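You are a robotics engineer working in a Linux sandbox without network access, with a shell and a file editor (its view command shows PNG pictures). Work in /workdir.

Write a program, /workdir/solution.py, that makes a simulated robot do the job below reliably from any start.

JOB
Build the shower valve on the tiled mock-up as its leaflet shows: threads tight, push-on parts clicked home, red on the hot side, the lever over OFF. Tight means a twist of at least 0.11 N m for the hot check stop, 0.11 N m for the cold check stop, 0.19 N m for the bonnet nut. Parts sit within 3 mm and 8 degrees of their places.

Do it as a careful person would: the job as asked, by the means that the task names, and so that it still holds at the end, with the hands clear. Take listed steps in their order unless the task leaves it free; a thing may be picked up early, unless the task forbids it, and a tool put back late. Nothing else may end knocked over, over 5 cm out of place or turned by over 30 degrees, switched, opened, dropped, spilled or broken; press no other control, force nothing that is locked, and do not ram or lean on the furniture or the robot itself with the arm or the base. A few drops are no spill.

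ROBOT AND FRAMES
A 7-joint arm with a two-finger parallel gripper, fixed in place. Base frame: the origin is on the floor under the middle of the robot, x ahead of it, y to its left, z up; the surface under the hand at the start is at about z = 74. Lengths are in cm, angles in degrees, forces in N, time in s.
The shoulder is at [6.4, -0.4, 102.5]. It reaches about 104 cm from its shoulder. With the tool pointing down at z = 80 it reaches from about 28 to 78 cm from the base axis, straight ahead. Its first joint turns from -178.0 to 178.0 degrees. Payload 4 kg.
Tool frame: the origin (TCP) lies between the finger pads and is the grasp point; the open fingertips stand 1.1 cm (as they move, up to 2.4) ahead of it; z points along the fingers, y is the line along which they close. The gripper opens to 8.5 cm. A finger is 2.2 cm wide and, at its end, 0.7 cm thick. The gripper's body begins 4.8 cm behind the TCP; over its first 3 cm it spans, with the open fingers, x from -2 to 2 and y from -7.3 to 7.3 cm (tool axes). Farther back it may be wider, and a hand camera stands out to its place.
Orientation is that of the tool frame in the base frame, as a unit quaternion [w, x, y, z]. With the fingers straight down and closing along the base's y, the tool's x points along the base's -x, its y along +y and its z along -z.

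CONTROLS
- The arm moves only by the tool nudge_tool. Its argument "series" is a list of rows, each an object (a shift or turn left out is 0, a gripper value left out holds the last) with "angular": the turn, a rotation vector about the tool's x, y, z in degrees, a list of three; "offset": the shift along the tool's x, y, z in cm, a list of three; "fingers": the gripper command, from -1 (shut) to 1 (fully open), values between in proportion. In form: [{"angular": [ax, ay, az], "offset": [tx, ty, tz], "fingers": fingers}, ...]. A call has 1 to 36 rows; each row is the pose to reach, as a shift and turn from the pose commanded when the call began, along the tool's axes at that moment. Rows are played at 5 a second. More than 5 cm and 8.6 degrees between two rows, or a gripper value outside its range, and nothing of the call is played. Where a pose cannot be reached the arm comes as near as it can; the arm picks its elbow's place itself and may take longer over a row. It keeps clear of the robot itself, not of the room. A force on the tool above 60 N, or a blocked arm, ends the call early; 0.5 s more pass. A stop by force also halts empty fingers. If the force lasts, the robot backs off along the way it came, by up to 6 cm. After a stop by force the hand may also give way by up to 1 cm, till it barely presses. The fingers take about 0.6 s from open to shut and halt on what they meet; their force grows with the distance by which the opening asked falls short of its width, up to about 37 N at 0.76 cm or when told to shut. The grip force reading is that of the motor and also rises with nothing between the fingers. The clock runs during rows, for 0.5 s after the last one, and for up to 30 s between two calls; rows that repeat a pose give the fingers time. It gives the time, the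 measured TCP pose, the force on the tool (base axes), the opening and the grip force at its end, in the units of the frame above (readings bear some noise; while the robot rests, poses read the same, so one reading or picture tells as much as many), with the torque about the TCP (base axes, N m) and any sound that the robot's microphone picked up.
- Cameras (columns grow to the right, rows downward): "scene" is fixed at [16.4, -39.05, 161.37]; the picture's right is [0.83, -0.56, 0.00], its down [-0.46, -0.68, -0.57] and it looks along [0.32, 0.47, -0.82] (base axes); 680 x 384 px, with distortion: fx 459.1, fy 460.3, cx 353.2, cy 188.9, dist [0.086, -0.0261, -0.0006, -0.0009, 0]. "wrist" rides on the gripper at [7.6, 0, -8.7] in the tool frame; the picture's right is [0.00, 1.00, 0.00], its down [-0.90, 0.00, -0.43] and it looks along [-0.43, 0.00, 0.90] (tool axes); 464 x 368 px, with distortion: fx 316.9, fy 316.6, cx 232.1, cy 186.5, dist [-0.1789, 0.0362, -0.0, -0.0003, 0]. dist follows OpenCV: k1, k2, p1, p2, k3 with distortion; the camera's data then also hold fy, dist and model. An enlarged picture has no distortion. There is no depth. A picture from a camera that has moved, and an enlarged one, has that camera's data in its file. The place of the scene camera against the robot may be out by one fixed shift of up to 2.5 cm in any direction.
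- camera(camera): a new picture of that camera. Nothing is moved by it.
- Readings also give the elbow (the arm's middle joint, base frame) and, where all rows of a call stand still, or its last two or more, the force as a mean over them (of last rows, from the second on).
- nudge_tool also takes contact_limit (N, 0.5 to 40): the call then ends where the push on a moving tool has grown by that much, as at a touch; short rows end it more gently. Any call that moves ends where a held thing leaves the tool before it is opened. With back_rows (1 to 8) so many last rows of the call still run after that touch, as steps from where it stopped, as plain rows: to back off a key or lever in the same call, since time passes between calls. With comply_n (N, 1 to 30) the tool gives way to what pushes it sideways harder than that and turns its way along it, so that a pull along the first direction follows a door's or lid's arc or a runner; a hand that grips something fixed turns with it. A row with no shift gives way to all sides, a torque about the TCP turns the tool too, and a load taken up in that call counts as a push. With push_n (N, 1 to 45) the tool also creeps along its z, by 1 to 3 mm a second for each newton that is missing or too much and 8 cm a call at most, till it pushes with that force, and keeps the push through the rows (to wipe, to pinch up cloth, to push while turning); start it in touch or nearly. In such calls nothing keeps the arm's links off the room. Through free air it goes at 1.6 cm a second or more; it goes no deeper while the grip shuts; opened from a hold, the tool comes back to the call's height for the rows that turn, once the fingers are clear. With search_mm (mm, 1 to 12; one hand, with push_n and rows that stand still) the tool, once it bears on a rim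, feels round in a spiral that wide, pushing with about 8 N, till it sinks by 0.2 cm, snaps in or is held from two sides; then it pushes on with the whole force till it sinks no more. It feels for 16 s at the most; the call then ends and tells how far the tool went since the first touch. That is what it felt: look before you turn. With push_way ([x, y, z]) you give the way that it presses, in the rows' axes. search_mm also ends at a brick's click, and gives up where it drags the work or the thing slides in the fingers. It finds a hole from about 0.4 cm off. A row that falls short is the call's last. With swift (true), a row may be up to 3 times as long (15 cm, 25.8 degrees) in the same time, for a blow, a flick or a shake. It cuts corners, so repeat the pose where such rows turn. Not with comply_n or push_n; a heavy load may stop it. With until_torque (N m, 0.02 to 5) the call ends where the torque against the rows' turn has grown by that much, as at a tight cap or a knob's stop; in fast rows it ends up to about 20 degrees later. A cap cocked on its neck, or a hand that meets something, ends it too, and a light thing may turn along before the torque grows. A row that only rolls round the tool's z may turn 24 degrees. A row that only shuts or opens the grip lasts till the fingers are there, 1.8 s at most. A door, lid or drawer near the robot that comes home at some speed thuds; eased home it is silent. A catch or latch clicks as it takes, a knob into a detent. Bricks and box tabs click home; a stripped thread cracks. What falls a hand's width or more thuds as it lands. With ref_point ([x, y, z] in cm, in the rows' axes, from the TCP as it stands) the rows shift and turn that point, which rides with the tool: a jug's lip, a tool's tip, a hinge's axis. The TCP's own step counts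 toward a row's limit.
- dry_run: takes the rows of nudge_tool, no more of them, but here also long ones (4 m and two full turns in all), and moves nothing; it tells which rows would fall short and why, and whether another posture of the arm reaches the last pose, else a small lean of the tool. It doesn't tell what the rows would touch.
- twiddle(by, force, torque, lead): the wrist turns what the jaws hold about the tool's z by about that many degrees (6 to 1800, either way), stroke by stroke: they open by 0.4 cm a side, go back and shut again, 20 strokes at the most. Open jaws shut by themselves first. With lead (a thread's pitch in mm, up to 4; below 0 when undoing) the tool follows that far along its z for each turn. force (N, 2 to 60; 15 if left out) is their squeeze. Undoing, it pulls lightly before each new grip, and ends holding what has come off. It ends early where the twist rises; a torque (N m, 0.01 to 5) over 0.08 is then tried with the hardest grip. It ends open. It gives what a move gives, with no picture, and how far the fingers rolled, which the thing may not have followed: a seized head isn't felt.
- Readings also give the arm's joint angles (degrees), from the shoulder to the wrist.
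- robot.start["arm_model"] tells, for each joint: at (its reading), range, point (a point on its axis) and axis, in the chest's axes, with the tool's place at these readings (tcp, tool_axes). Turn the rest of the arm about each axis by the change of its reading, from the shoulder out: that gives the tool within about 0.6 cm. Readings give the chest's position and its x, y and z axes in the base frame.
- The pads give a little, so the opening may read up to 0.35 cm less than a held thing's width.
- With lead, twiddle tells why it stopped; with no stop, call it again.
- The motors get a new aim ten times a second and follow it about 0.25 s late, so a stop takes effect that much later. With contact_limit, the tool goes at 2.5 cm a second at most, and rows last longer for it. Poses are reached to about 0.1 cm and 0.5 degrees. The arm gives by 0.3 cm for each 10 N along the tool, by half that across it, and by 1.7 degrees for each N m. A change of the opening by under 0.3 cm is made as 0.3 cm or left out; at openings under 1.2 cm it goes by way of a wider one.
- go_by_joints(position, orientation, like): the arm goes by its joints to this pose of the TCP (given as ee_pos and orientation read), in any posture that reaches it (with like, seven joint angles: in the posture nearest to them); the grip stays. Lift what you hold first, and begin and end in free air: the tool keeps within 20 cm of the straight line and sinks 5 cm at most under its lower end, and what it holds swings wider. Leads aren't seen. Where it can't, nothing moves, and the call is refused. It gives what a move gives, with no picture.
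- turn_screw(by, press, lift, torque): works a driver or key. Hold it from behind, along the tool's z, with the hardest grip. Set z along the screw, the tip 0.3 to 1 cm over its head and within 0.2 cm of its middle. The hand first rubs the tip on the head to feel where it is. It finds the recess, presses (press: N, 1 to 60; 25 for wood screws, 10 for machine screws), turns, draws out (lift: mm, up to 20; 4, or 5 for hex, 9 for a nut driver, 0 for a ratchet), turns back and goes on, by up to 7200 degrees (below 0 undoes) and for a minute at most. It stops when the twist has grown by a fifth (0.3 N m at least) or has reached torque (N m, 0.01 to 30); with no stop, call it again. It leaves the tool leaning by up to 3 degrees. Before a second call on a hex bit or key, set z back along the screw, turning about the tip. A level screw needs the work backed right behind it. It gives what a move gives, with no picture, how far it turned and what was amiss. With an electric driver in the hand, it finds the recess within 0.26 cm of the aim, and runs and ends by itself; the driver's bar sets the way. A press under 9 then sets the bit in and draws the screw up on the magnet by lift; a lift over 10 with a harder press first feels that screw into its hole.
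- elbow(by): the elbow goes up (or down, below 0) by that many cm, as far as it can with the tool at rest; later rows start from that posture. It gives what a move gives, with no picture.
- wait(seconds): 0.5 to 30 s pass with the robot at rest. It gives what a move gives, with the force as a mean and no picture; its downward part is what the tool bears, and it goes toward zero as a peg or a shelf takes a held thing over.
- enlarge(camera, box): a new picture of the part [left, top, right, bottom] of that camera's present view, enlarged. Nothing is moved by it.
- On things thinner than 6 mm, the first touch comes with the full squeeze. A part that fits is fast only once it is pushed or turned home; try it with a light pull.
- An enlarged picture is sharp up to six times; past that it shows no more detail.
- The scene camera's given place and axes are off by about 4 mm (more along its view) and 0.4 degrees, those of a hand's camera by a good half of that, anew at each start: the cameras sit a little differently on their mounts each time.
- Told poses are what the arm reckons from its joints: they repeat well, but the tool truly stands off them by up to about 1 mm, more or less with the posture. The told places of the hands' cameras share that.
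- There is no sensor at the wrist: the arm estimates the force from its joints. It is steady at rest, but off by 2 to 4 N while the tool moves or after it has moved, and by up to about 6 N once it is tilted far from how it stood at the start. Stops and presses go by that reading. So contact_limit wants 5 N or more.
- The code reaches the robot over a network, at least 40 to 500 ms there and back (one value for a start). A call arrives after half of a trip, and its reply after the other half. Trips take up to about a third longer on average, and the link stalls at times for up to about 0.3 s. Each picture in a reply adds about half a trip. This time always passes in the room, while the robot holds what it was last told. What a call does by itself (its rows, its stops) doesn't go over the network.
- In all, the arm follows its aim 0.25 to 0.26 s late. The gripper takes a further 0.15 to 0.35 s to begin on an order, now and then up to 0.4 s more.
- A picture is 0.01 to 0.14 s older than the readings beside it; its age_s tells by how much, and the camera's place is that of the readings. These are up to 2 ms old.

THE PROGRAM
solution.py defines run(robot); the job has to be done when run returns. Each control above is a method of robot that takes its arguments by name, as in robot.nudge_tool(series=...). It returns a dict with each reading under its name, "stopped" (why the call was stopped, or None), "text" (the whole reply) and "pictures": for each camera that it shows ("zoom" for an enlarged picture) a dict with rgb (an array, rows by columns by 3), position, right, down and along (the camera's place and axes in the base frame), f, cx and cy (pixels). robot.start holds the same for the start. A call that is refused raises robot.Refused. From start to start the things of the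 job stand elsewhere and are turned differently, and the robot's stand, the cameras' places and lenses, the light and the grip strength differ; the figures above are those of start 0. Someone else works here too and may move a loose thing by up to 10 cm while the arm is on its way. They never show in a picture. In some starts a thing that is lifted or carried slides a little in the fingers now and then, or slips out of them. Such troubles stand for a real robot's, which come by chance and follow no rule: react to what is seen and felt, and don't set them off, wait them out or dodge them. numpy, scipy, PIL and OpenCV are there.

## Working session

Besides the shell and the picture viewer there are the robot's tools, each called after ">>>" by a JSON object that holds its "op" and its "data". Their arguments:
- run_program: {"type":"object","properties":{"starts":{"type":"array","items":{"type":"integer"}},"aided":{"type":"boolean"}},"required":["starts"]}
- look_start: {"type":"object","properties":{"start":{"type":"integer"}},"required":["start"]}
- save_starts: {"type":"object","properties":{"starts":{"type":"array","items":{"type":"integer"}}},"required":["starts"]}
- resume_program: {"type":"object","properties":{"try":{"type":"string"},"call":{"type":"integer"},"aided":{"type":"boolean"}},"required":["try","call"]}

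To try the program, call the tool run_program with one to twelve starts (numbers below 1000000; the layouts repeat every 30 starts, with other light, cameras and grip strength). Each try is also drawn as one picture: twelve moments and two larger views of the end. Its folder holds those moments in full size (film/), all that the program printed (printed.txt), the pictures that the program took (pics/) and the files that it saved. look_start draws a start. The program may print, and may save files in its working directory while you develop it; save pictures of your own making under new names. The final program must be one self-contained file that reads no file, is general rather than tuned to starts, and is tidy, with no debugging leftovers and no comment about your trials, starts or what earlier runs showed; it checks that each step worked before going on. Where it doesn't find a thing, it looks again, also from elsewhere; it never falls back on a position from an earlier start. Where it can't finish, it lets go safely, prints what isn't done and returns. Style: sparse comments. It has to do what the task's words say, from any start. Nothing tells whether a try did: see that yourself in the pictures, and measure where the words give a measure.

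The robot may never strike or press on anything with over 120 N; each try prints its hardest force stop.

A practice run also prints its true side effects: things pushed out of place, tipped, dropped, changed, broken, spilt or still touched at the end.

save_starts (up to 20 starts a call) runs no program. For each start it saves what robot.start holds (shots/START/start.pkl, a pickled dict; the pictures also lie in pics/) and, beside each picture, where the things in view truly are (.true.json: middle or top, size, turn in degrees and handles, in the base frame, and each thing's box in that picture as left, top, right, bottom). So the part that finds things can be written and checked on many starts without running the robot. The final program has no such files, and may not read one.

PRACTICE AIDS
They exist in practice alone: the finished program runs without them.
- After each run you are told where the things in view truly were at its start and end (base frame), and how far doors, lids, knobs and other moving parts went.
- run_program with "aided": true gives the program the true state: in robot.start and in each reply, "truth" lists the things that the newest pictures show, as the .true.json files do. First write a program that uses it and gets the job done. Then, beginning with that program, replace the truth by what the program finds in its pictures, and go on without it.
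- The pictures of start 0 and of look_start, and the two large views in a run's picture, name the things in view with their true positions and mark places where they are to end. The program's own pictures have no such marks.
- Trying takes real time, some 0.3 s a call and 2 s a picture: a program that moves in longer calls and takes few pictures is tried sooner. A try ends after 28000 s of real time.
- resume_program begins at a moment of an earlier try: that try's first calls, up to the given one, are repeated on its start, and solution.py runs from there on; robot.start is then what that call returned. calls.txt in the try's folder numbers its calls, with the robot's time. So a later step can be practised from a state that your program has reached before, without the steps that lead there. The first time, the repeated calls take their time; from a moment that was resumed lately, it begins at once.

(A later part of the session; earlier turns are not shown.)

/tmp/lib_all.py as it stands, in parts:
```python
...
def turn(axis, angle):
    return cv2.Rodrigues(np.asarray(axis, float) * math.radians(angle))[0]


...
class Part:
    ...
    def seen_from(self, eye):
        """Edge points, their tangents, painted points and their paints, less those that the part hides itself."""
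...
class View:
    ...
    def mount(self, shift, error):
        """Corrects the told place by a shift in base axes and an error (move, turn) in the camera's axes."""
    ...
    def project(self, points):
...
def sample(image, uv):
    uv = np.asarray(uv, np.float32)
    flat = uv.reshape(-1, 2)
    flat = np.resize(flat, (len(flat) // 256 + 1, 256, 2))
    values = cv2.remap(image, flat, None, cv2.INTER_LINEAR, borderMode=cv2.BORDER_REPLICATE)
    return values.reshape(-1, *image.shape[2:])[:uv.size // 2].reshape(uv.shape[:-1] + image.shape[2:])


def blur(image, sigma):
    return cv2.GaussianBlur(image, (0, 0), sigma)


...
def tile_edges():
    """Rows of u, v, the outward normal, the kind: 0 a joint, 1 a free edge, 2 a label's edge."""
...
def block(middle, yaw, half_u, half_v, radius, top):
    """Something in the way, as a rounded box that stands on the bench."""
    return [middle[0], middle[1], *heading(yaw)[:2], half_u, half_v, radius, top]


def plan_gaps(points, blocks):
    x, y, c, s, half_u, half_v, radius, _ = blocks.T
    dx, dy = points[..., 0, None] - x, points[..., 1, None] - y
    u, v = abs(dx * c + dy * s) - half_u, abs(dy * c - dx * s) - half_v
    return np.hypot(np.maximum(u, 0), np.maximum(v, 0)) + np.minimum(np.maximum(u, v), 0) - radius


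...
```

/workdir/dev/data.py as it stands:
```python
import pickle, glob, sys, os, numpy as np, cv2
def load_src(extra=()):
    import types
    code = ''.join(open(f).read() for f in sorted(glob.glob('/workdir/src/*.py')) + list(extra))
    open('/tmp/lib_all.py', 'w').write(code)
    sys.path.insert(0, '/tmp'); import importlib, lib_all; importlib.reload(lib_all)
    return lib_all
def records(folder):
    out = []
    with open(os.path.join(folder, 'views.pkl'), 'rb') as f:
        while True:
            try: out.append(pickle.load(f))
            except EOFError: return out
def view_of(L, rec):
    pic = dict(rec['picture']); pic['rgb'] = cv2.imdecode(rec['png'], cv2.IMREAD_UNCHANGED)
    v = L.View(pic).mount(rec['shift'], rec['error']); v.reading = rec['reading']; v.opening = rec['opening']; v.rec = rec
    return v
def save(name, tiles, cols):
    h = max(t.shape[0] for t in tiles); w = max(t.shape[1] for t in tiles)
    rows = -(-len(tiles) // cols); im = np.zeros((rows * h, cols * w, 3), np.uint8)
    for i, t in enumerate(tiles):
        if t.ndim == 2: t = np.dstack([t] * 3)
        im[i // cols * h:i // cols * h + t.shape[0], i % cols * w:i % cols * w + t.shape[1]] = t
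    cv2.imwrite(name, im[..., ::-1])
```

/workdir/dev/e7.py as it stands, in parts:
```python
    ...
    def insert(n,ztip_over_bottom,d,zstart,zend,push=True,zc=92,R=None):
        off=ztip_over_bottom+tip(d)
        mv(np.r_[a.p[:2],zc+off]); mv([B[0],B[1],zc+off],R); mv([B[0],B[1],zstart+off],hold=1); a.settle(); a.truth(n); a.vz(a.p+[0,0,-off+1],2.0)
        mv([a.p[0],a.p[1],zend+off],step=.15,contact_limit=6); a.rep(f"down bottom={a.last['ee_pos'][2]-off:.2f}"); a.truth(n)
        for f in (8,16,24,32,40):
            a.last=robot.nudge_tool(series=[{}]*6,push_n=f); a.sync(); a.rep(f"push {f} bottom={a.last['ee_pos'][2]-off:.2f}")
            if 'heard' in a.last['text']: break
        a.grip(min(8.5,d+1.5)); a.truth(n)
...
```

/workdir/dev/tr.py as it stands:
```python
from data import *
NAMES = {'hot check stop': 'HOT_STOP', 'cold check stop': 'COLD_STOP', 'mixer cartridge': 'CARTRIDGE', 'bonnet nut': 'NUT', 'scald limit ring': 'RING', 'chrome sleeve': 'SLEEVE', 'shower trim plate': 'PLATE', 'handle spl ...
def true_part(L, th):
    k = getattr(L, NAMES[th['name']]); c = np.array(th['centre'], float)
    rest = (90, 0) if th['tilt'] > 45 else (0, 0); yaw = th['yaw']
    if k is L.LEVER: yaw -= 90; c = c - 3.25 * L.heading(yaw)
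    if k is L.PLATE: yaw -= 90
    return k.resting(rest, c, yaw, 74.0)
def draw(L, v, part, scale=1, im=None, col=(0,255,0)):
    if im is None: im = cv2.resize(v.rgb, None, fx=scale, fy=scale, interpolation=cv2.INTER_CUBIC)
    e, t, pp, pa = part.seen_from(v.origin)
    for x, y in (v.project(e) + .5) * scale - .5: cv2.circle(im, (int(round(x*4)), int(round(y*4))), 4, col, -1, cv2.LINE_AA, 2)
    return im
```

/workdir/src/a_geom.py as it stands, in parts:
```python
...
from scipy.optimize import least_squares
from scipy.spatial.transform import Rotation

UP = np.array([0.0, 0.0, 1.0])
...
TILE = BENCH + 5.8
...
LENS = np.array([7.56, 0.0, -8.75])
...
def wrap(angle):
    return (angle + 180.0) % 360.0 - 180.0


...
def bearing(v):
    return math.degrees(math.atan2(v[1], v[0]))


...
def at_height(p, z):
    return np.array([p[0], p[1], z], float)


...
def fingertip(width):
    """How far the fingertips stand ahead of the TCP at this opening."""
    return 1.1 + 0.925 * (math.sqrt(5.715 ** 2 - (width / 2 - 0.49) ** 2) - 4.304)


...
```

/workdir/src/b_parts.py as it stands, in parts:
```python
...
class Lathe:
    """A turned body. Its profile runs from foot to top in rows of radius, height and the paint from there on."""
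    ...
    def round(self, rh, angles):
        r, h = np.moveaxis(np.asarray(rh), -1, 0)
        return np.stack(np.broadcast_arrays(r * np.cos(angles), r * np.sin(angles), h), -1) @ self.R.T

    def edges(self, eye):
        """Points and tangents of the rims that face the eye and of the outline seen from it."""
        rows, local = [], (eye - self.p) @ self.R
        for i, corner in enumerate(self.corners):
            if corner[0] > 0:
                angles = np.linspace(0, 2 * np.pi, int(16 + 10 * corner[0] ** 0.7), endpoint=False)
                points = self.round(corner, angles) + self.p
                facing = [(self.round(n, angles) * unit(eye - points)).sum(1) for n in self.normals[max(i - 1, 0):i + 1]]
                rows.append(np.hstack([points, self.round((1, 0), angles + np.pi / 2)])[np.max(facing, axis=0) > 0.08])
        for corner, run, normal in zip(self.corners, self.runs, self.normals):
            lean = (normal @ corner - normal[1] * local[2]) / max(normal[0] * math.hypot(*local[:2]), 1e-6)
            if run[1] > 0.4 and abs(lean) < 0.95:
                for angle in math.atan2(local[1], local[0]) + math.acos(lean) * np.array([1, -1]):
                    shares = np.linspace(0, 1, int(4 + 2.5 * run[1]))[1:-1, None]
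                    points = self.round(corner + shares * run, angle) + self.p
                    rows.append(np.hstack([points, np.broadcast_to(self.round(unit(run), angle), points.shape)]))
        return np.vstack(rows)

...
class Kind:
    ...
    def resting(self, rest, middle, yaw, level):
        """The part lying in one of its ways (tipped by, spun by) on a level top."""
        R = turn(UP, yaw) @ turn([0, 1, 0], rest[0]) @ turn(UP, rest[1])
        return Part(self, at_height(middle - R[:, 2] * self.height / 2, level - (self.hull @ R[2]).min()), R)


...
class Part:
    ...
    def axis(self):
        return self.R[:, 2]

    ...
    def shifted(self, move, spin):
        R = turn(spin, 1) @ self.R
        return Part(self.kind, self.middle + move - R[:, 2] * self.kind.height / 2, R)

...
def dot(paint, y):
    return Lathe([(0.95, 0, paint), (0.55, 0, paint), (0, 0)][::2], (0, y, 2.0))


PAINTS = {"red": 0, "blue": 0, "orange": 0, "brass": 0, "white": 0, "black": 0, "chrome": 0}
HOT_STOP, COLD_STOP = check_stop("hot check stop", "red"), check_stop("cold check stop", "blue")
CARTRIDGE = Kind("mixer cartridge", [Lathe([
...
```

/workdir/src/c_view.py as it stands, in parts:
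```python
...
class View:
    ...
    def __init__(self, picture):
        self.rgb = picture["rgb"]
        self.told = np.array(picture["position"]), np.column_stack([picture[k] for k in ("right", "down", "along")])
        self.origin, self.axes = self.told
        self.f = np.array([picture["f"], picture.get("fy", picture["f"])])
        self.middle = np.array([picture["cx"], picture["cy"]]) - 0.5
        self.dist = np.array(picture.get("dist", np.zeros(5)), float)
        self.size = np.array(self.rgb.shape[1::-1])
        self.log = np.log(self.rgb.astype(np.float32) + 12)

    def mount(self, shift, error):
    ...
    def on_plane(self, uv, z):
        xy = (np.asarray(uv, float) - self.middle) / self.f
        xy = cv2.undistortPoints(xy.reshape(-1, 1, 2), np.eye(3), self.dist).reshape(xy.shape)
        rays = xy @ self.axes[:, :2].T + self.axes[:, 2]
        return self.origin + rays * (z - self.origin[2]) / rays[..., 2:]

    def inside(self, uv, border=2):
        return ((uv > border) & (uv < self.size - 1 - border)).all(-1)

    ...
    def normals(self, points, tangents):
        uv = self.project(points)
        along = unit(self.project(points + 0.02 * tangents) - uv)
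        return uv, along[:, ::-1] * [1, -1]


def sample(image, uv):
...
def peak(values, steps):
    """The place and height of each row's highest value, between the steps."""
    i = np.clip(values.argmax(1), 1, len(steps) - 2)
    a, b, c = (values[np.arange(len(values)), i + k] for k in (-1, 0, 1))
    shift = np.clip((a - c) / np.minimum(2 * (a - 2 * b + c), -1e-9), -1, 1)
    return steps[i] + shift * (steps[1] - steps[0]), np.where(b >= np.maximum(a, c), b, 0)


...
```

View /workdir/pics/m.png

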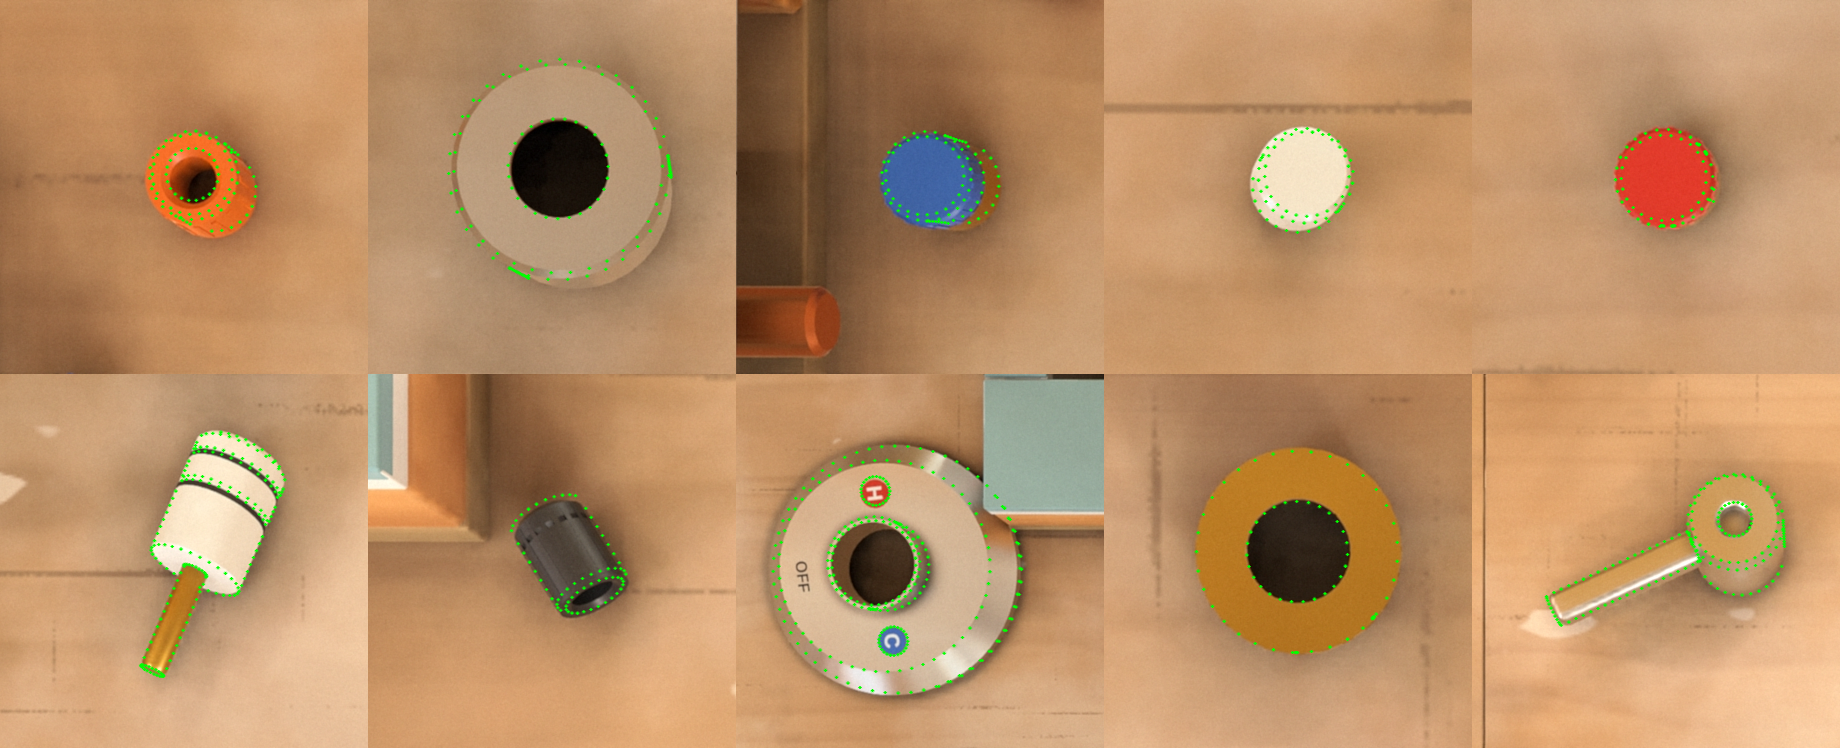

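```bash
cd /workdir; cat > dev/v3.py <<'EOF'
import sys; sys.path.insert(0,'/workdir/dev')
from tr import *
L = load_src()
import matplotlib
EOF
python3 -c "import matplotlib" 2>&1; cat > dev/v3.py <<'EOF'
import sys; sys.path.insert(0,'/workdir/dev')
from tr import *
L = load_src()
np.set_printoptions(precision=2, suppress=True, linewidth=200)
runs = sorted(glob.glob('runs/011_*') + glob.glob('runs/012_*'))
names = list(L.PAINTS)
allp = {n: [] for n in names}; wood = []
for r in runs:
    recs = records(r)
    sv = [view_of(L, x) for x in recs if x['tag'] == 'survey']
    ref = np.median(np.vstack([v.log[::4, ::4].reshape(-1, 3) for v in sv]), axis=0)
    f = lambda c: np.stack([c[..., 0] - c[..., 1], c[..., 1] - c[..., 2], c[..., 1]], -1)
    cal = [view_of(L, x) for x in recs if x['tag'] == 'calib'][0]
    mid = pickle.load(open(r + '/mock.pkl', 'rb'))
    pts = mid[0] + np.array([[a, b, 0] for a in (-7, 7) for b in (-7, -3, 3, 7)]) @ L.turn(L.UP, mid[1]).T
    print(r, 'wood', f(ref), 'per view', np.array([f(np.median(v.log.reshape(-1,3),0)) for v in sv]).std(0), 'tile', f(np.median(L.sample(cal.log, cal.project(pts)), 0)) - f(ref))
    for x in recs:
        if x['tag'] and x['tag'].startswith('zoom'):
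            v = view_of(L, x); th = [t for t in x['truth'] if t['name'] == x['tag'][5:]][0]
            e, t, pp, pa = true_part(L, th).seen_from(v.origin)
            c = f(L.sample(L.blur(v.log, 1), v.project(pp)) - ref)
            for i in set(pa): allp[names[i]].append(c[pa == i])
    for v in sv:
        wood.append(f(v.log[20:220:3, 100:360:3] - ref).reshape(-1, 3))
for n, c in list(allp.items()) + [('wood', wood)]:
    c = np.vstack(c); print(n, *[np.percentile(c[:, k], [5, 25, 50, 75, 95]) for k in range(3)])
EOF
python3 dev/v3.py
```

```text
Traceback (most recent call last):
  File "<string>", line 1, in <module>
    import matplotlib
ModuleNotFoundError: No module named 'matplotlib'
runs/011_start0 wood [0.22 0.31 4.92] per view [0.03 0.01 0.04] tile [-0.35 -0.23  0.19]
runs/011_start11 wood [0.21 0.31 4.95] per view [0.03 0.01 0.03] tile [-0.34 -0.21  0.18]
runs/012_start1 wood [0.15 0.22 4.88] per view [0.03 0.01 0.04] tile [-0.34 -0.22  0.16]
runs/012_start2 wood [0.2  0.29 5.12] per view [0.04 0.01 0.05] tile [-0.32 -0.21  0.11]
runs/012_start3 wood [0.21 0.28 5.  ] per view [0.03 0.01 0.04] tile [-0.37 -0.23  0.08]
runs/012_start4 wood [0.15 0.25 4.93] per view [0.03 0.02 0.05] tile [-0.34 -0.23  0.15]
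runs/012_start5 wood [0.21 0.3  4.98] per view [0.04 0.02 0.05] tile [-0.35 -0.21  0.14]
runs/012_start6 wood [0.19 0.36 4.91] per view [0.04 0.02 0.03] tile [-0.34 -0.23  0.19]
runs/012_start7 wood [0.23 0.33 4.97] per view [0.04 0.01 0.02] tile [-0.34 -0.22  0.17]
runs/012_start8 wood [0.22 0.32 5.19] per view [0.01 0.02 0.04] tile [-0.35 -0.21  0.27]
red [-0.01  0.45  0.98  1.03  1.09] [-0.18 -0.11 -0.03 -0.01  0.02] [-0.87 -0.84 -0.72 -0.25  0.36]
blue [-0.68 -0.66 -0.58 -0.28 -0.14] [-0.8  -0.79 -0.75 -0.44 -0.29] [-0.41 -0.32 -0.2   0.09  0.36]
orange [0.4  0.52 0.54 0.56 0.58] [0.39 0.59 0.64 0.68 0.75] [-0.6  -0.37 -0.32 -0.24 -0.16]
brass [0.12 0.18 0.2  0.22 0.25] [0.53 0.7  0.75 0.78 0.81] [-0.41 -0.33 -0.23 -0.17 -0.02]
white [-0.22 -0.13 -0.12 -0.1  -0.08] [-0.2  -0.17 -0.16 -0.15 -0.13] [0.31 0.38 0.43 0.49 0.59]
black [-0.35 -0.11 -0.09 -0.08 -0.03] [-0.23 -0.2  -0.17 -0.16 -0.11] [-1.16 -0.88 -0.79 -0.65  0.12]
chrome [-0.09 -0.06 -0.04  0.02  0.08] [-0.14 -0.1  -0.07 -0.01  0.23] [-0.16 -0.05  0.04  0.14  0.28]
wood [-0.34 -0.02  0.03  0.06  0.11] [-0.22 -0.07 -0.01  0.04  0.09] [-0.5  -0.1   0.01  0.1   0.25]
```

```bash
cd /workdir; python3 - <<'EOF'
import re
s = open('src/c_view.py').read()
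s = s.replace('''        self.rgb = picture["rgb"]
''', '''        self.rgb = picture["rgb"].astype(np.float32)
''').replace('''        self.log = np.log(self.rgb.astype(np.float32) + 12)
''', '''        self.log = np.log(self.rgb + 12)
        self.fields = {}
''')
s = s.replace('''        return uv, along[:, ::-1] * [1, -1]

''', '''        return uv, along[..., ::-1] * [1, -1]

    def shows(self, points):
        """Which points are in the picture and neither behind the fingers nor behind the mock-up."""
        x, y, z = np.moveaxis((points - self.tool[0]) @ self.tool[1] - LENS, -1, 0)
        seen = self.inside(self.project(points))
        for face in (1.3, 0, -1.3):
            share = (LENS[0] - face) / np.maximum(-x, 1e-6)
            out, back = abs(y * share) - self.opening / 2, fingertip(self.opening) - LENS[2] - z * share
            seen &= ~((share < 1) & (back > -0.2) & (out > -0.1) & (out < 1.1 + 0.5 * back))
        share = (TILE - points[..., 2:]) / (self.origin[2] - points[..., 2:])
        return seen & ((share[..., 0] < 0.05) | (plan_gaps(points + share * (self.origin - points), self.mockup)[..., 0] > 0))

    def field(self, sigma):
        sigma = round(max(sigma, 0.8), 1)
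        if sigma not in self.fields:
            self.fields[sigma] = edge_field(self.rgb, sigma)
        return self.fields[sigma]

''')
open('src/c_view.py', 'w').write(s)
s = open('src/b_parts.py').read()
s = s.replace('''PAINTS = {"red": 0, "blue": 0, "orange": 0, "brass": 0, "white": 0, "black": 0, "chrome": 0}
''', '''# Against the tile, in logarithms: red over green, green over blue, green; then how far each may be off.
PAINTS = {"red": (1.32, 0.19, -0.95, 0.4, 0.3, 0.8), "blue": (-0.26, -0.53, -0.45, 0.3, 0.35, 0.8),
          "orange": (0.88, 0.8, -0.55, 0.2, 0.4, 0.8), "brass": (0.54, 0.92, -0.5, 0.18, 0.4, 0.8),
          "white": (0.22, 0.06, 0.28, 0.13, 0.13, 0.36), "black": (0.25, 0.05, -1.15, 0.22, 0.22, 0.6),
          "chrome": (0.25, 0.15, -0.2, 0.4, 0.4, 1.2)}
''').replace('''    return Lathe([(0.95, 0, paint), (0.55, 0, paint), (0, 0)][::2], (0, y, 2.0))''', '''    return Lathe([(0.95, 0, paint), (0, 0)], (0, y, 2.0))''')
s = s.replace("np.max(facing, axis=0) > 0.08", "np.max(facing, axis=0) > 0.04")
open('src/b_parts.py', 'w').write(s)
EOF
cat > src/cc_find.py <<'EOF'


# ---------------------------------------------------------------- finding parts

def edge_field(image, sigma):
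    """Each pixel's edge as its doubled angle, of length 1 where it stands clear of the grain; also the grain."""
    smooth = blur(image, sigma)
    gx, gy = (cv2.Sobel(smooth, -1, *order) / 8 for order in ((1, 0), (0, 1)))
    xx, yy, xy = (np.einsum("ijk,ijk->ij", a, b) for a, b in ((gx, gx), (gy, gy), (gx, gy)))
    grain = 2.2 * math.sqrt(np.median(xx + yy)) + 0.3 / sigma
    return np.dstack([xx - yy, 2 * xy]) / (xx + yy + grain ** 2)[..., None], smooth, grain


def doubled(normals):
    x, y = normals[..., 0], normals[..., 1]
    return np.stack([x * x - y * y, 2 * x * y], -1)


def likeness(log, tile, paints):
    red, green, blue = np.moveaxis(log - tile, -1, 0)
    table = np.array(list(PAINTS.values()), np.float32)[paints]
    off = (np.stack([red - green, green - blue, green], -1) - table[..., :3]) / table[..., 3:]
    return 1 / (1 + (off * off).sum(-1) ** 2)


def visible(view, part, floor=0.0):
    """What the view shows of the part above the floor, and which share of its edges that is."""
    edges, tangents, patches, paints = part.seen_from(view.origin)
    e, c = (view.shows(points) & (points[:, 2] > floor) for points in (edges, patches))
    return edges[e], tangents[e], patches[c], paints[c], e.sum() / max((edges[:, 2] > floor).sum(), 1)


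def agreement(view, edges, tangents, patches, paints, sigma):
    """How well edges and paint agree with the picture; the points may be stacks of several poses."""
    uv, normals = view.normals(edges, tangents)
    lines = (sample(view.field(sigma)[0], uv) * doubled(normals)).sum(-1).mean(-1)
    if len(paints) < 4:
        return lines
    paint = likeness(sample(view.log, view.project(patches)), view.tile, paints).mean(-1)
    return lines * np.minimum(0.2 + 1.2 * paint, 1)


def pull_to_edges(view, part, frame, ranges, floor):
    """Moves the part along and about the frame's axes that have a range, till its edges lie on those seen."""
    free, total = np.flatnonzero(ranges), np.zeros(6)
    pixel = view.pixel(part.middle)
    for reach in np.geomspace(0.4, max(0.08, 1.5 * pixel), 5):
        edges, tangents, *_ = visible(view, part, floor)
        if len(edges) < 12:
            break
        _, smooth, grain = view.field(min(reach / 8, 0.04) / pixel)
        uv, normals = view.normals(edges, tangents)
        steps = np.linspace(-reach, reach, 33)
        across = np.gradient(sample(smooth, uv[:, None] + steps[:, None] / pixel * normals[:, None]), steps / pixel, axis=1)
        slope = np.linalg.norm(across, axis=-1)
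        crest = (slope >= np.roll(slope, 1, 1)) & (slope >= np.roll(slope, -1, 1)) & (abs(steps) < reach)
        merit = crest * slope / (slope + 2 * grain) * np.exp(-(steps / reach) ** 2 * 1.5)
        offsets, height = peak(slope * (abs(np.arange(33) - merit.argmax(1)[:, None]) <= 1), steps)
        trust = height ** 2 / (height ** 2 + 4 * grain ** 2)
        moves = [np.broadcast_to(axis, edges.shape) for axis in frame.T]
        moves += [np.cross(np.radians(axis), edges - part.middle) for axis in frame.T]
        effect = np.column_stack([((view.project(edges + 0.01 * moves[k]) - uv) * normals).sum(1) for k in free]) * pixel * 100
        prior, step = (0.1 / np.asarray(ranges, float)[free]) ** 2, np.zeros(6)
        for _ in range(5):
            weights = trust / (1 + ((effect @ step[free] - offsets) / (reach / 3)) ** 2)
            step[free] = np.linalg.solve(effect.T * weights @ effect + np.diag(prior),
                                         effect.T @ (weights * offsets) - prior * total[free])
        total += step
        part = part.shifted(frame @ step[:3], frame @ step[3:])
    *seen, share = visible(view, part, floor)
    part.score = float(agreement(view, *seen, 0.025 / pixel)) * min(share / 0.75, 1) if len(seen[0]) >= 12 else 0.0
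    return part


def match(view, part, ranges, frame=np.eye(3), floor=0.0, starts=2):
    """The best fit of the part within these ranges of shift and turn."""
    edges, tangents, patches, paints, _ = visible(view, part, floor)
    if len(edges) < 12:
        return Part(part.kind, part.p, part.R)
    spread = np.asarray(ranges) / np.repeat([0.12, min(20 / part.kind.span, 5)], 3)
    count = int(np.clip(np.prod(np.maximum(spread, 1)), 20, 2500))
    tries = (qmc.Halton(6, seed=0).random(count) * 2 - 1) * ranges
    moves, spins = tries[:, :3] @ frame.T, tries[:, 3:] @ frame.T
    turns = Rotation.from_rotvec(spins, degrees=True).as_matrix().transpose(0, 2, 1)
    edges, patches = ((points - part.middle) @ turns + (part.middle + moves)[:, None] for points in (edges, patches))
    merits = agreement(view, edges, tangents @ turns, patches, paints, 0.09 / view.pixel(part.middle))
    seeds = [part]
    for _ in range(starts):
        best = merits.argmax()
        seeds.append(part.shifted(moves[best], spins[best]))
        merits[np.linalg.norm(edges - edges[best], axis=-1).mean(1) < 0.4] = -1
    return max((pull_to_edges(view, seed, frame, ranges, floor) for seed in seeds), key=lambda fit: fit.score)


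def match_resting(view, part, reach, starts=2):
    turns = part.kind.keyed or abs(part.axis[2]) < 0.9
    return match(view, part, (reach, reach, 0, 0, 0, turns * min(20 * reach, 25)), starts=starts)


def sightings(view, kind, rest, level, allowed, count=2):
    """The likeliest places in the whole picture for a part that rests in this way, each fitted."""
    cell = 0.2
    edges, tangents, patches, paints = kind.resting(rest, np.zeros(3), 0, level).seen_from(1000 * UP)
    z = np.median(edges[:, 2])
    corners = view.on_plane(np.array([[0, 0], [1, 0], [0, 1], [1, 1]]) * view.size, z)[:, :2]
    middle = view.on_plane(view.middle, z)[:2]
    low, high = np.maximum(corners.min(0), middle - 36), np.minimum(corners.max(0), middle + 36)
    x, y = np.meshgrid(np.arange(low[0], high[0], cell), np.arange(low[1], high[1], cell))
    grid = np.dstack([x, y, np.full(x.shape, z)])
    shown = view.shows(grid)
    plan = sample(blur(view.rgb, 0.3 * cell / view.pixel(at_height(middle, z))), view.project(grid))
    lines = blur(edge_field(plan, 0.7)[0], 0.8) * shown[..., None]
    layers = [*np.moveaxis(lines, -1, 0)] + [likeness(np.log(plan + 12), view.tile, k) * shown for k in np.unique(paints)]
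    border = int(kind.span / cell) + 1
    layers = [np.pad(layer, border).astype(np.float32) for layer in layers]

    def gather(points, indices, weights):
        total = np.zeros(x.shape, np.float32)
        for (column, row), k, weight in zip((points[:, :2] / cell).round().astype(int) + border, indices, weights):
            total += np.float32(weight) * layers[k][row:row + x.shape[0], column:column + x.shape[1]]
        return total / max(len(points), 1)

    yaws = np.arange(0, 360, 12 if kind.span > 8 else 20) if kind.keyed or rest[0] % 180 else [0]
    scores = []
    for yaw in yaws:
        R, some = turn(UP, yaw), np.linspace(0, len(edges) - 1, min(len(edges), 90)).astype(int)
        weights = -doubled(tangents[some] @ R.T)
        score = sum(gather(edges[some] @ R.T, [k] * len(some), weights[:, k]) for k in (0, 1))
        paint = gather(patches @ R.T, 2 + np.searchsorted(np.unique(paints), paints), np.ones(len(paints)))
        scores.append((score + 0.15) * (0.1 + paint if len(paints) else 1))
    best, turned = np.max(scores, axis=0) * allowed(grid), np.argmax(scores, axis=0)
    found = []
    for _ in range(count):
        index = np.unravel_index(best.argmax(), best.shape)
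        if best[index] > 0.1:
            found.append(match_resting(view, kind.resting(rest, grid[index], yaws[turned[index]], level), 0.5, 1))
            found[-1].dense = best[index]  # DBG
        best[np.linalg.norm(grid - grid[index], axis=-1) < 2] = 0
    return found
EOF
sed -i 's/^from scipy.spatial.transform import Rotation/from scipy.spatial.transform import Rotation\nfrom scipy.stats import qmc/' src/a_geom.py
cat >> dev/tr.py <<'EOF'
def load_run(L, r):
    recs = records(r); mid, yaw, shift, error = pickle.load(open(r + '/mock.pkl', 'rb'))[:4]
    views = []
    for x in recs:
        x['shift'], x['error'] = shift, error
        v = view_of(L, x); v.mockup = np.array([L.block(mid, yaw, 11, 11, 0, L.TILE)]); v.tag = x['tag'] or ''; views.append(v)
    cal = [v for v in views if v.tag == 'calib'][0]
    pts = mid + np.array([[a, b, 0] for a in (-7, 7) for b in (-7, -3, 3, 7)]) @ L.turn(L.UP, yaw).T
    tile = np.median(L.sample(cal.log, cal.project(pts)), 0)
    truth = {}
    for v in views:
        v.tile = tile
        for t in v.rec['truth'] or []:
            if t['name'] in NAMES: truth[t['name']] = true_part(L, t)
    return views, truth, mid, yaw
EOF
sed -i 's/cv2.resize(v.rgb, None/cv2.resize(v.rgb.astype(np.uint8), None/' dev/tr.py
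cat > dev/v4.py <<'EOF'
import sys, time; sys.path.insert(0,'/workdir/dev')
from tr import *
L = load_src()
np.set_printoptions(precision=2, suppress=True, linewidth=200)
runs = sorted(glob.glob('runs/011_*') + glob.glob('runs/012_*'))
rng = np.random.default_rng(0); res = {}
t0 = time.time(); n = 0
for r in runs:
    views, truth, mid, yaw = load_run(L, r)
    for v in views:
        if v.tag.startswith('zoom'):
            tp = truth[v.tag[5:]]
            g = tp.shifted(np.r_[rng.uniform(-.7, .7, 2), 0], L.UP * rng.uniform(-10, 10))
            f = L.match_resting(v, g, 1.0); n += 1
            k = tp.kind; dy = L.wrap(L.bearing(f.R[:, 0] if k.keyed else f.axis) - L.bearing(tp.R[:, 0] if k.keyed else tp.axis)) if k.keyed or abs(tp.axis[2]) < .5 else 0
            res.setdefault(k.name, []).append(f"{f.score:.2f}/{np.linalg.norm(f.middle - tp.middle):.2f}" + (f"/{dy:.0f}" if dy else ''))
for k, v in res.items(): print(k.ljust(17), ' '.join(v))
print((time.time() - t0) / n)
EOF
python3 dev/v4.py
```

```text
scald limit ring  0.42/0.11 0.55/0.03 0.45/0.28 0.49/0.19 0.46/0.12 0.41/0.13 0.52/0.46 0.44/0.05 0.44/0.19
mixer cartridge   0.66/0.03/0 0.69/0.15/-1 0.68/0.03/-1 0.69/0.02/0 0.70/0.09/0 0.67/0.04/-1 0.68/0.13/-1 0.69/0.04/-0 0.67/0.05/0 0.69/0.13/1
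bonnet nut        0.71/0.07 0.83/0.08 0.76/0.33 0.84/0.04 0.74/0.04 0.75/0.02 0.78/0.03 0.79/0.06 0.75/0.07 0.84/0.17
handle spline     0.57/0.10/0 0.49/0.01/2 0.53/0.13/-2 0.54/0.11/-0 0.19/0.19/-7 0.53/0.12/-1 0.47/0.07/-5 0.57/0.06/-1 0.54/0.35/-2
chrome sleeve     0.62/0.02 0.62/0.09 0.65/0.03 0.60/0.01 0.53/0.07 0.77/0.12 0.57/0.06 0.56/0.08 0.67/0.26
hot check stop    0.62/0.12 0.65/0.12 0.53/0.16 0.67/0.05 0.56/0.11 0.65/0.07 0.65/0.10 0.55/0.11 0.62/0.04 0.71/0.14
cold check stop   0.61/0.17 0.70/0.05 0.61/0.21 0.60/0.13 0.59/0.11 0.60/0.02 0.66/0.21 0.60/0.06 0.57/0.10 0.68/0.08
trim plate        0.46/0.09/-1 0.44/0.05/0 0.37/0.03/-1 0.44/0.11/-0 0.39/0.13/-1 0.37/0.29/-2 0.41/0.11/-0 0.38/0.05/0 0.56/0.10/5 0.48/0.09/1
lever             0.56/0.06/1 0.48/0.15/-2 0.54/0.03/-1 0.54/0.05/1 0.49/0.11/2 0.65/0.15/-0 0.57/0.03/0 0.52/0.27/0 0.68/0.14/1
index cap         0.79/0.14 0.89/0.12 0.87/0.43 0.81/0.06 0.87/0.18 0.84/0.05 0.85/0.15 0.84/0.06 0.80/0.06 0.80/0.16
0.2200450822710991
```

```bash
cd /workdir; cat > dev/v5.py <<'EOF'
import sys, time; sys.path.insert(0,'/workdir/dev')
from tr import *
L = load_src()
views, truth, mid, yaw = load_run(L, 'runs/012_start1')
m = L.tile_edges(); pts = np.c_[m[:, :2], np.zeros(len(m))] @ L.turn(L.UP, yaw).T + mid
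tiles = []
for v in [v for v in views if v.tag == 'calib'][:2]:
    im = cv2.resize(v.rgb.astype(np.uint8), None, fx=2, fy=2, interpolation=cv2.INTER_CUBIC)
    for x, y in (v.project(pts) + .5) * 2 - .5: cv2.circle(im, (int(round(x*4)), int(round(y*4))), 4, (255,0,255), -1, cv2.LINE_AA, 2)
    tiles.append(im)
save('pics/m.png', tiles, 2)
EOF
python3 dev/v5.py
```

```text
(no output)
```

View /workdir/pics/m.png

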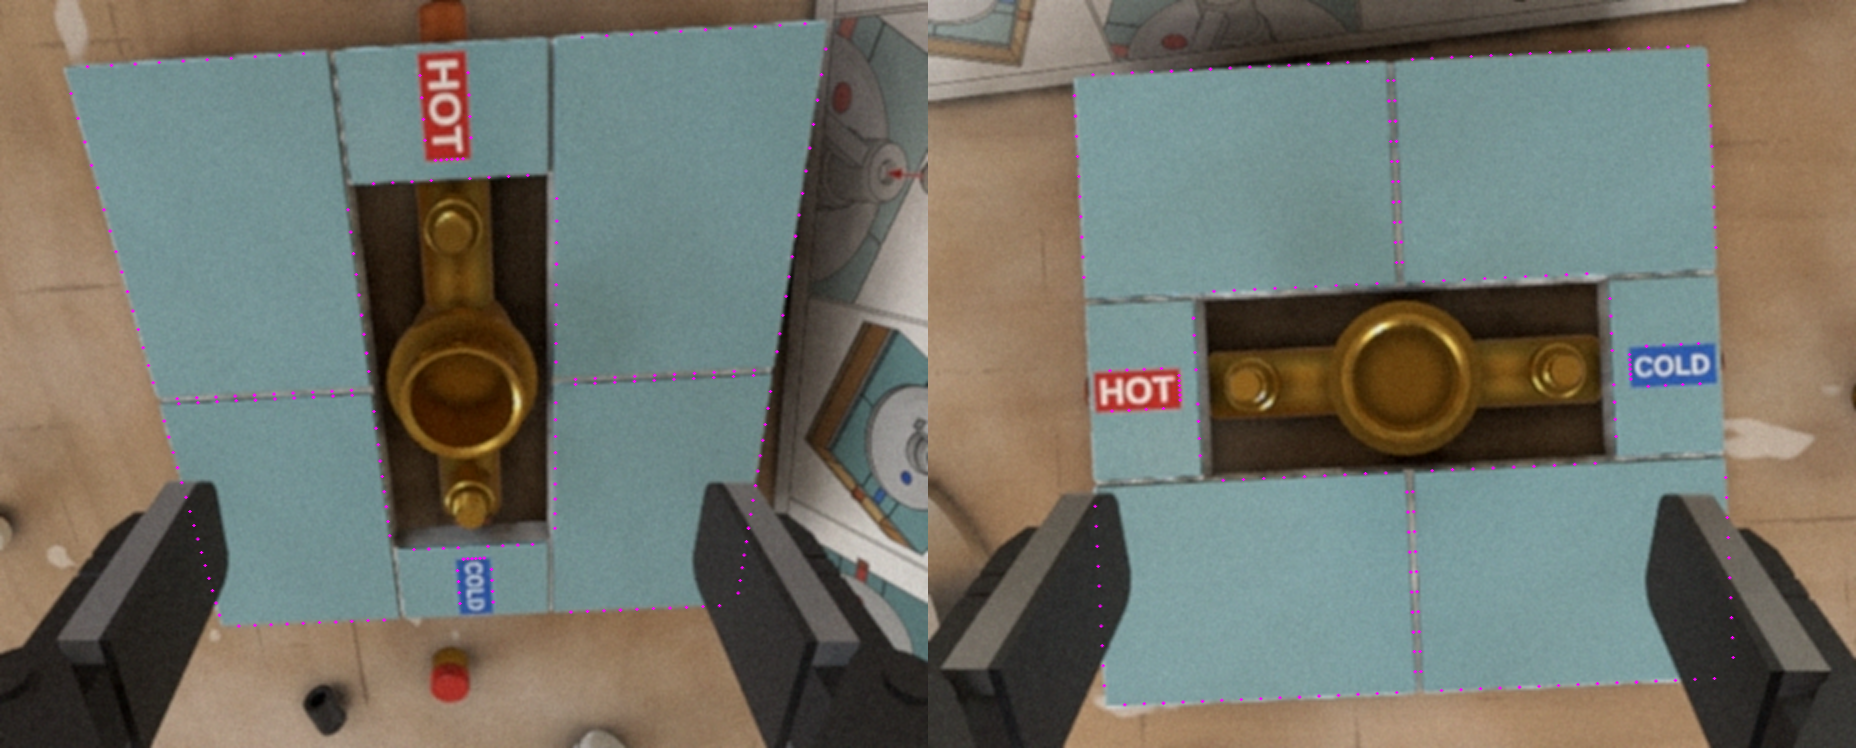

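```bash
cd /workdir; cat > dev/v6.py <<'EOF'
import sys, time; sys.path.insert(0,'/workdir/dev')
from tr import *
from scipy.optimize import least_squares
L = load_src()
np.set_printoptions(precision=3, suppress=True, linewidth=200)
runs = sorted(glob.glob('runs/011_*') + glob.glob('runs/012_*'))
# label centre measured in each view
def label_uv(v, mid, yaw, side):
    F = L.turn(L.UP, yaw); c = mid + F @ [0, side * 9.35, 0]
    if not v.shows(c + np.array([[a, b, 0] for a in (-2, 2) for b in (-2, 2)])).all(): return None
    sig = v.rgb[..., 0 if side > 0 else 2] - v.rgb[..., 1]
    sig = L.blur(sig, .6)
    for it in range(3):
        steps = np.linspace(-.5, .5, 101); out = []
        for n, half, other in (([1, 0, 0], .7, 1.5), ([0, 1, 0], 1.5, .7)):
            n = F @ n; t = np.cross(L.UP, n); e = []
            for s in (1, -1):
                pts = c + s * n * (half + steps)[:, None, None] + t * np.linspace(-other + .2, other - .2, 15)[None, :, None]
                prof = L.sample(sig, v.project(pts)).mean(1)
                g = -np.gradient(L.ndimage.gaussian_filter1d(prof, .5 * v.pixel(c) / .01))
                e.append(L.peak(g[None], steps)[0][0])
            c = c + n * (e[0] - e[1]) / 2; out.append(half + (e[0] + e[1]) / 2)
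    return v.project(c), out
data = []
for r in runs:
    views, truth, mid, yaw = load_run(L, r)
    obs = []
    for v in views:
        if v.tag in ('calib', 'survey', ''):
            for side in (1, -1):
                m = label_uv(v, mid, yaw, side)
                if m: obs.append((v, side, m[0], m[1]))
    zo = []
    for v in views:
        if v.tag.startswith('zoom') and 'spline' not in v.tag and 'cartr' not in v.tag and 'plate' not in v.tag:
            tp = truth[v.tag[5:]]; f = L.match_resting(v, tp, .5); top = f.p + L.UP * f.kind.height
            zo.append((v, v.project(top), tp.p + L.UP * f.kind.height))
    for v in views: v.fields = {}; v.log = v.rgb = None
    data.append((r, obs, zo, mid, yaw, views[0].rec['shift']))
    print(r, len(obs), np.median([o[3] for o in obs if o[0].tag == 'calib'], 0))
pickle.dump(data, open('/tmp/lab.pkl', 'wb'))
EOF
python3 dev/v6.py
cat > dev/v7.py <<'EOF'
import sys, time; sys.path.insert(0,'/workdir/dev')
from tr import *
from scipy.optimize import least_squares
L = load_src()
np.set_printoptions(precision=3, suppress=True, linewidth=200)
data = pickle.load(open('/tmp/lab.pkl', 'rb'))
def res(x, obs, shift, V, Z, w):
    F = L.turn(L.UP, x[2]); out = []
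    for v, side, uv, _ in obs:
        out.append((v.mount(shift, x[3:]).on_plane(uv, Z) - F @ [0, side * V, 0])[:2] - x[:2])
    return np.r_[np.concatenate(out), x[3:] * w]
def go(tags, V, Z, w, verbose=False):
    tot = []; pe = []
    for r, obs, zo, mid, yaw, shift in data:
        o = [k for k in obs if k[0].tag in tags]
        f = least_squares(res, np.r_[mid[:2], yaw, np.zeros(6)], args=(o, shift, V, Z, w))
        e = np.array([(v.mount(shift, f.x[3:]).on_plane(uv, p[2]) - p)[:2] for v, uv, p in zo])
        tot.append(np.sqrt((f.fun[:-6] ** 2).mean())); pe.append(np.sqrt((e ** 2).mean()))
        if verbose: print(r[5:], f.x, round(tot[-1], 3), e.mean(0), round(pe[-1], 3))
    return np.mean(tot), np.mean(pe)
print('calib only', go(('calib',), 9.35, 79.82, .1))
for V, Z in ((9.35, 79.8), (9.35, 79.85), (9.35, 79.9), (9.33, 79.85), (9.37, 79.85), (9.39, 79.85)):
    print(V, Z, go(('calib', 'survey', ''), V, Z, .1))
print(go(('calib', 'survey', ''), 9.35, 79.82, .1, True))
EOF
python3 dev/v7.py
```

```text
runs/011_start0 12 [0.702 1.5  ]
runs/011_start11 11 [0.699 1.515]
runs/012_start1 14 [0.703 1.512]
runs/012_start2 14 [0.7   1.514]
runs/012_start3 12 [0.7   1.518]
runs/012_start4 13 [0.702 1.504]
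runs/012_start5 15 [0.699 1.503]
runs/012_start6 13 [0.703 1.498]
runs/012_start7 14 [0.701 1.513]
runs/012_start8 9 [0.701 1.502]
calib only (np.float64(0.019310453369732222), np.float64(0.08890535243652109))
9.35 79.8 (np.float64(0.03545510699749389), np.float64(0.057118970279987635))
9.35 79.85 (np.float64(0.034943878636923414), np.float64(0.05704125075515689))
9.35 79.9 (np.float64(0.03527091964611031), np.float64(0.060032174960117826))
9.33 79.85 (np.float64(0.02799775028485253), np.float64(0.0540230923716977))
9.37 79.85 (np.float64(0.0436483892485251), np.float64(0.06077960502330566))
9.39 79.85 (np.float64(0.0532304338062345), np.float64(0.0651301428971667))
011_start0 [59.97   7.903 -0.01  -0.008  0.018  0.021 -0.06   0.281 -0.101] 0.042 [-0.034 -0.043] 0.057
011_start11 [59.994 -7.03  -0.022  0.136  0.034  0.384 -0.018  0.06  -0.234] 0.023 [-0.039 -0.021] 0.045
012_start1 [59.971 -2.003  0.014  0.027 -0.185 -0.039 -0.367  0.14  -0.248] 0.035 [-0.024 -0.005] 0.055
012_start2 [65.026  2.956 -0.029 -0.124  0.012  0.12  -0.389  0.117  0.034] 0.029 [-0.014 -0.049] 0.046
012_start3 [ 44.621 -47.376 -44.927   0.059  -0.025  -0.081  -0.11    0.134  -0.054] 0.028 [0.026 0.008] 0.044
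012_start4 [60.037  7.98   0.052  0.148 -0.101 -0.367 -0.405 -0.045 -0.265] 0.029 [ 0.022 -0.003] 0.042
012_start5 [64.94   2.959  0.013 -0.058 -0.038 -0.075 -0.155  0.205 -0.034] 0.044 [-0.072 -0.019] 0.062
012_start6 [ 51.565 -40.331 -44.993   0.049  -0.038  -0.243  -0.061   0.209   0.096] 0.045 [-0.053  0.024] 0.05
012_start7 [60.077 -1.996  0.004  0.129 -0.405  0.609  0.008  0.179 -0.1  ] 0.03 [ 0.028 -0.04 ] 0.055
012_start8 [ 55.059 -36.775 -44.935  -0.055  -0.047   0.055  -0.371   0.37    0.101] 0.046 [-0.108  0.104] 0.112
(np.float64(0.0351534244762699), np.float64(0.05671754747418399))
```

```bash
cd /workdir; cat >> dev/v7.py <<'EOF'
print('---')
A = ('calib', 'survey', '')
for V in (9.31, 9.3, 9.28, 9.26): print(V, go(A, V, 79.83, .1))
def offs(d):
    for r, obs, zo, mid, yaw, shift in data:
        for v in {id(o[0]): o[0] for o in obs + zo}.values(): v.middle = v.middle + d
for d in (-.5, .5):
    offs(d); print(d, go(A, 9.3, 79.83, .1)); offs(-d)
for w in (.03, .2, .4): print('w', w, go(A, 9.3, 79.83, w))
go(A, 9.3, 79.83, .1, True)
EOF
python3 dev/v7.py | sed -n '/---/,$p'
```

```text
---
9.31 (np.float64(0.02512942528863111), np.float64(0.052091593848664644))
9.3 (np.float64(0.025371635002996874), np.float64(0.05149991093341942))
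9.28 (np.float64(0.029149486751803143), np.float64(0.051041089615726384))
9.26 (np.float64(0.03589546413901623), np.float64(0.0515589842767881))
-0.5 (np.float64(0.025447588102944695), np.float64(0.06218729541341318))
0.5 (np.float64(0.02607097951482072), np.float64(0.07866106873189134))
w 0.03 (np.float64(0.025342457644951095), np.float64(0.05178469723391839))
w 0.2 (np.float64(0.025675230240554243), np.float64(0.050930461179953666))
w 0.4 (np.float64(0.027723255670794), np.float64(0.0505013963080897))
011_start0 [59.973  7.912 -0.008  0.031  0.078  0.069  0.057  0.202 -0.075] 0.025 [-0.014 -0.03 ] 0.048
011_start11 [59.994 -7.034 -0.035  0.121  0.068  0.421  0.054  0.062 -0.193] 0.019 [-0.026 -0.016] 0.042
012_start1 [59.971 -1.997  0.009  0.05  -0.128  0.023 -0.251  0.08  -0.22 ] 0.031 [-0.006  0.012] 0.053
012_start2 [65.026  2.962 -0.036 -0.099  0.068  0.182 -0.273  0.057  0.063] 0.016 [ 0.004 -0.039] 0.038
012_start3 [ 44.625 -47.378 -44.947   0.058   0.022  -0.032  -0.013   0.129  -0.011] 0.015 [ 0.037 -0.012] 0.044
012_start4 [60.037  7.984  0.051  0.172 -0.027 -0.308 -0.269 -0.101 -0.232] 0.021 [0.035 0.006] 0.045
012_start5 [64.939  2.96   0.006 -0.039  0.027 -0.007 -0.024  0.157 -0.002] 0.032 [-0.058 -0.008] 0.051
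012_start6 [ 51.57  -40.331 -44.994   0.076   0.006  -0.19    0.033   0.158   0.112] 0.031 [-0.036  0.015] 0.039
012_start7 [60.074 -1.997  0.     0.144 -0.349  0.67   0.117  0.138 -0.066] 0.03 [ 0.045 -0.04 ] 0.062
012_start8 [ 55.067 -36.768 -44.932   0.011   0.038   0.093  -0.198   0.245   0.135] 0.035 [-0.073  0.097] 0.092
```

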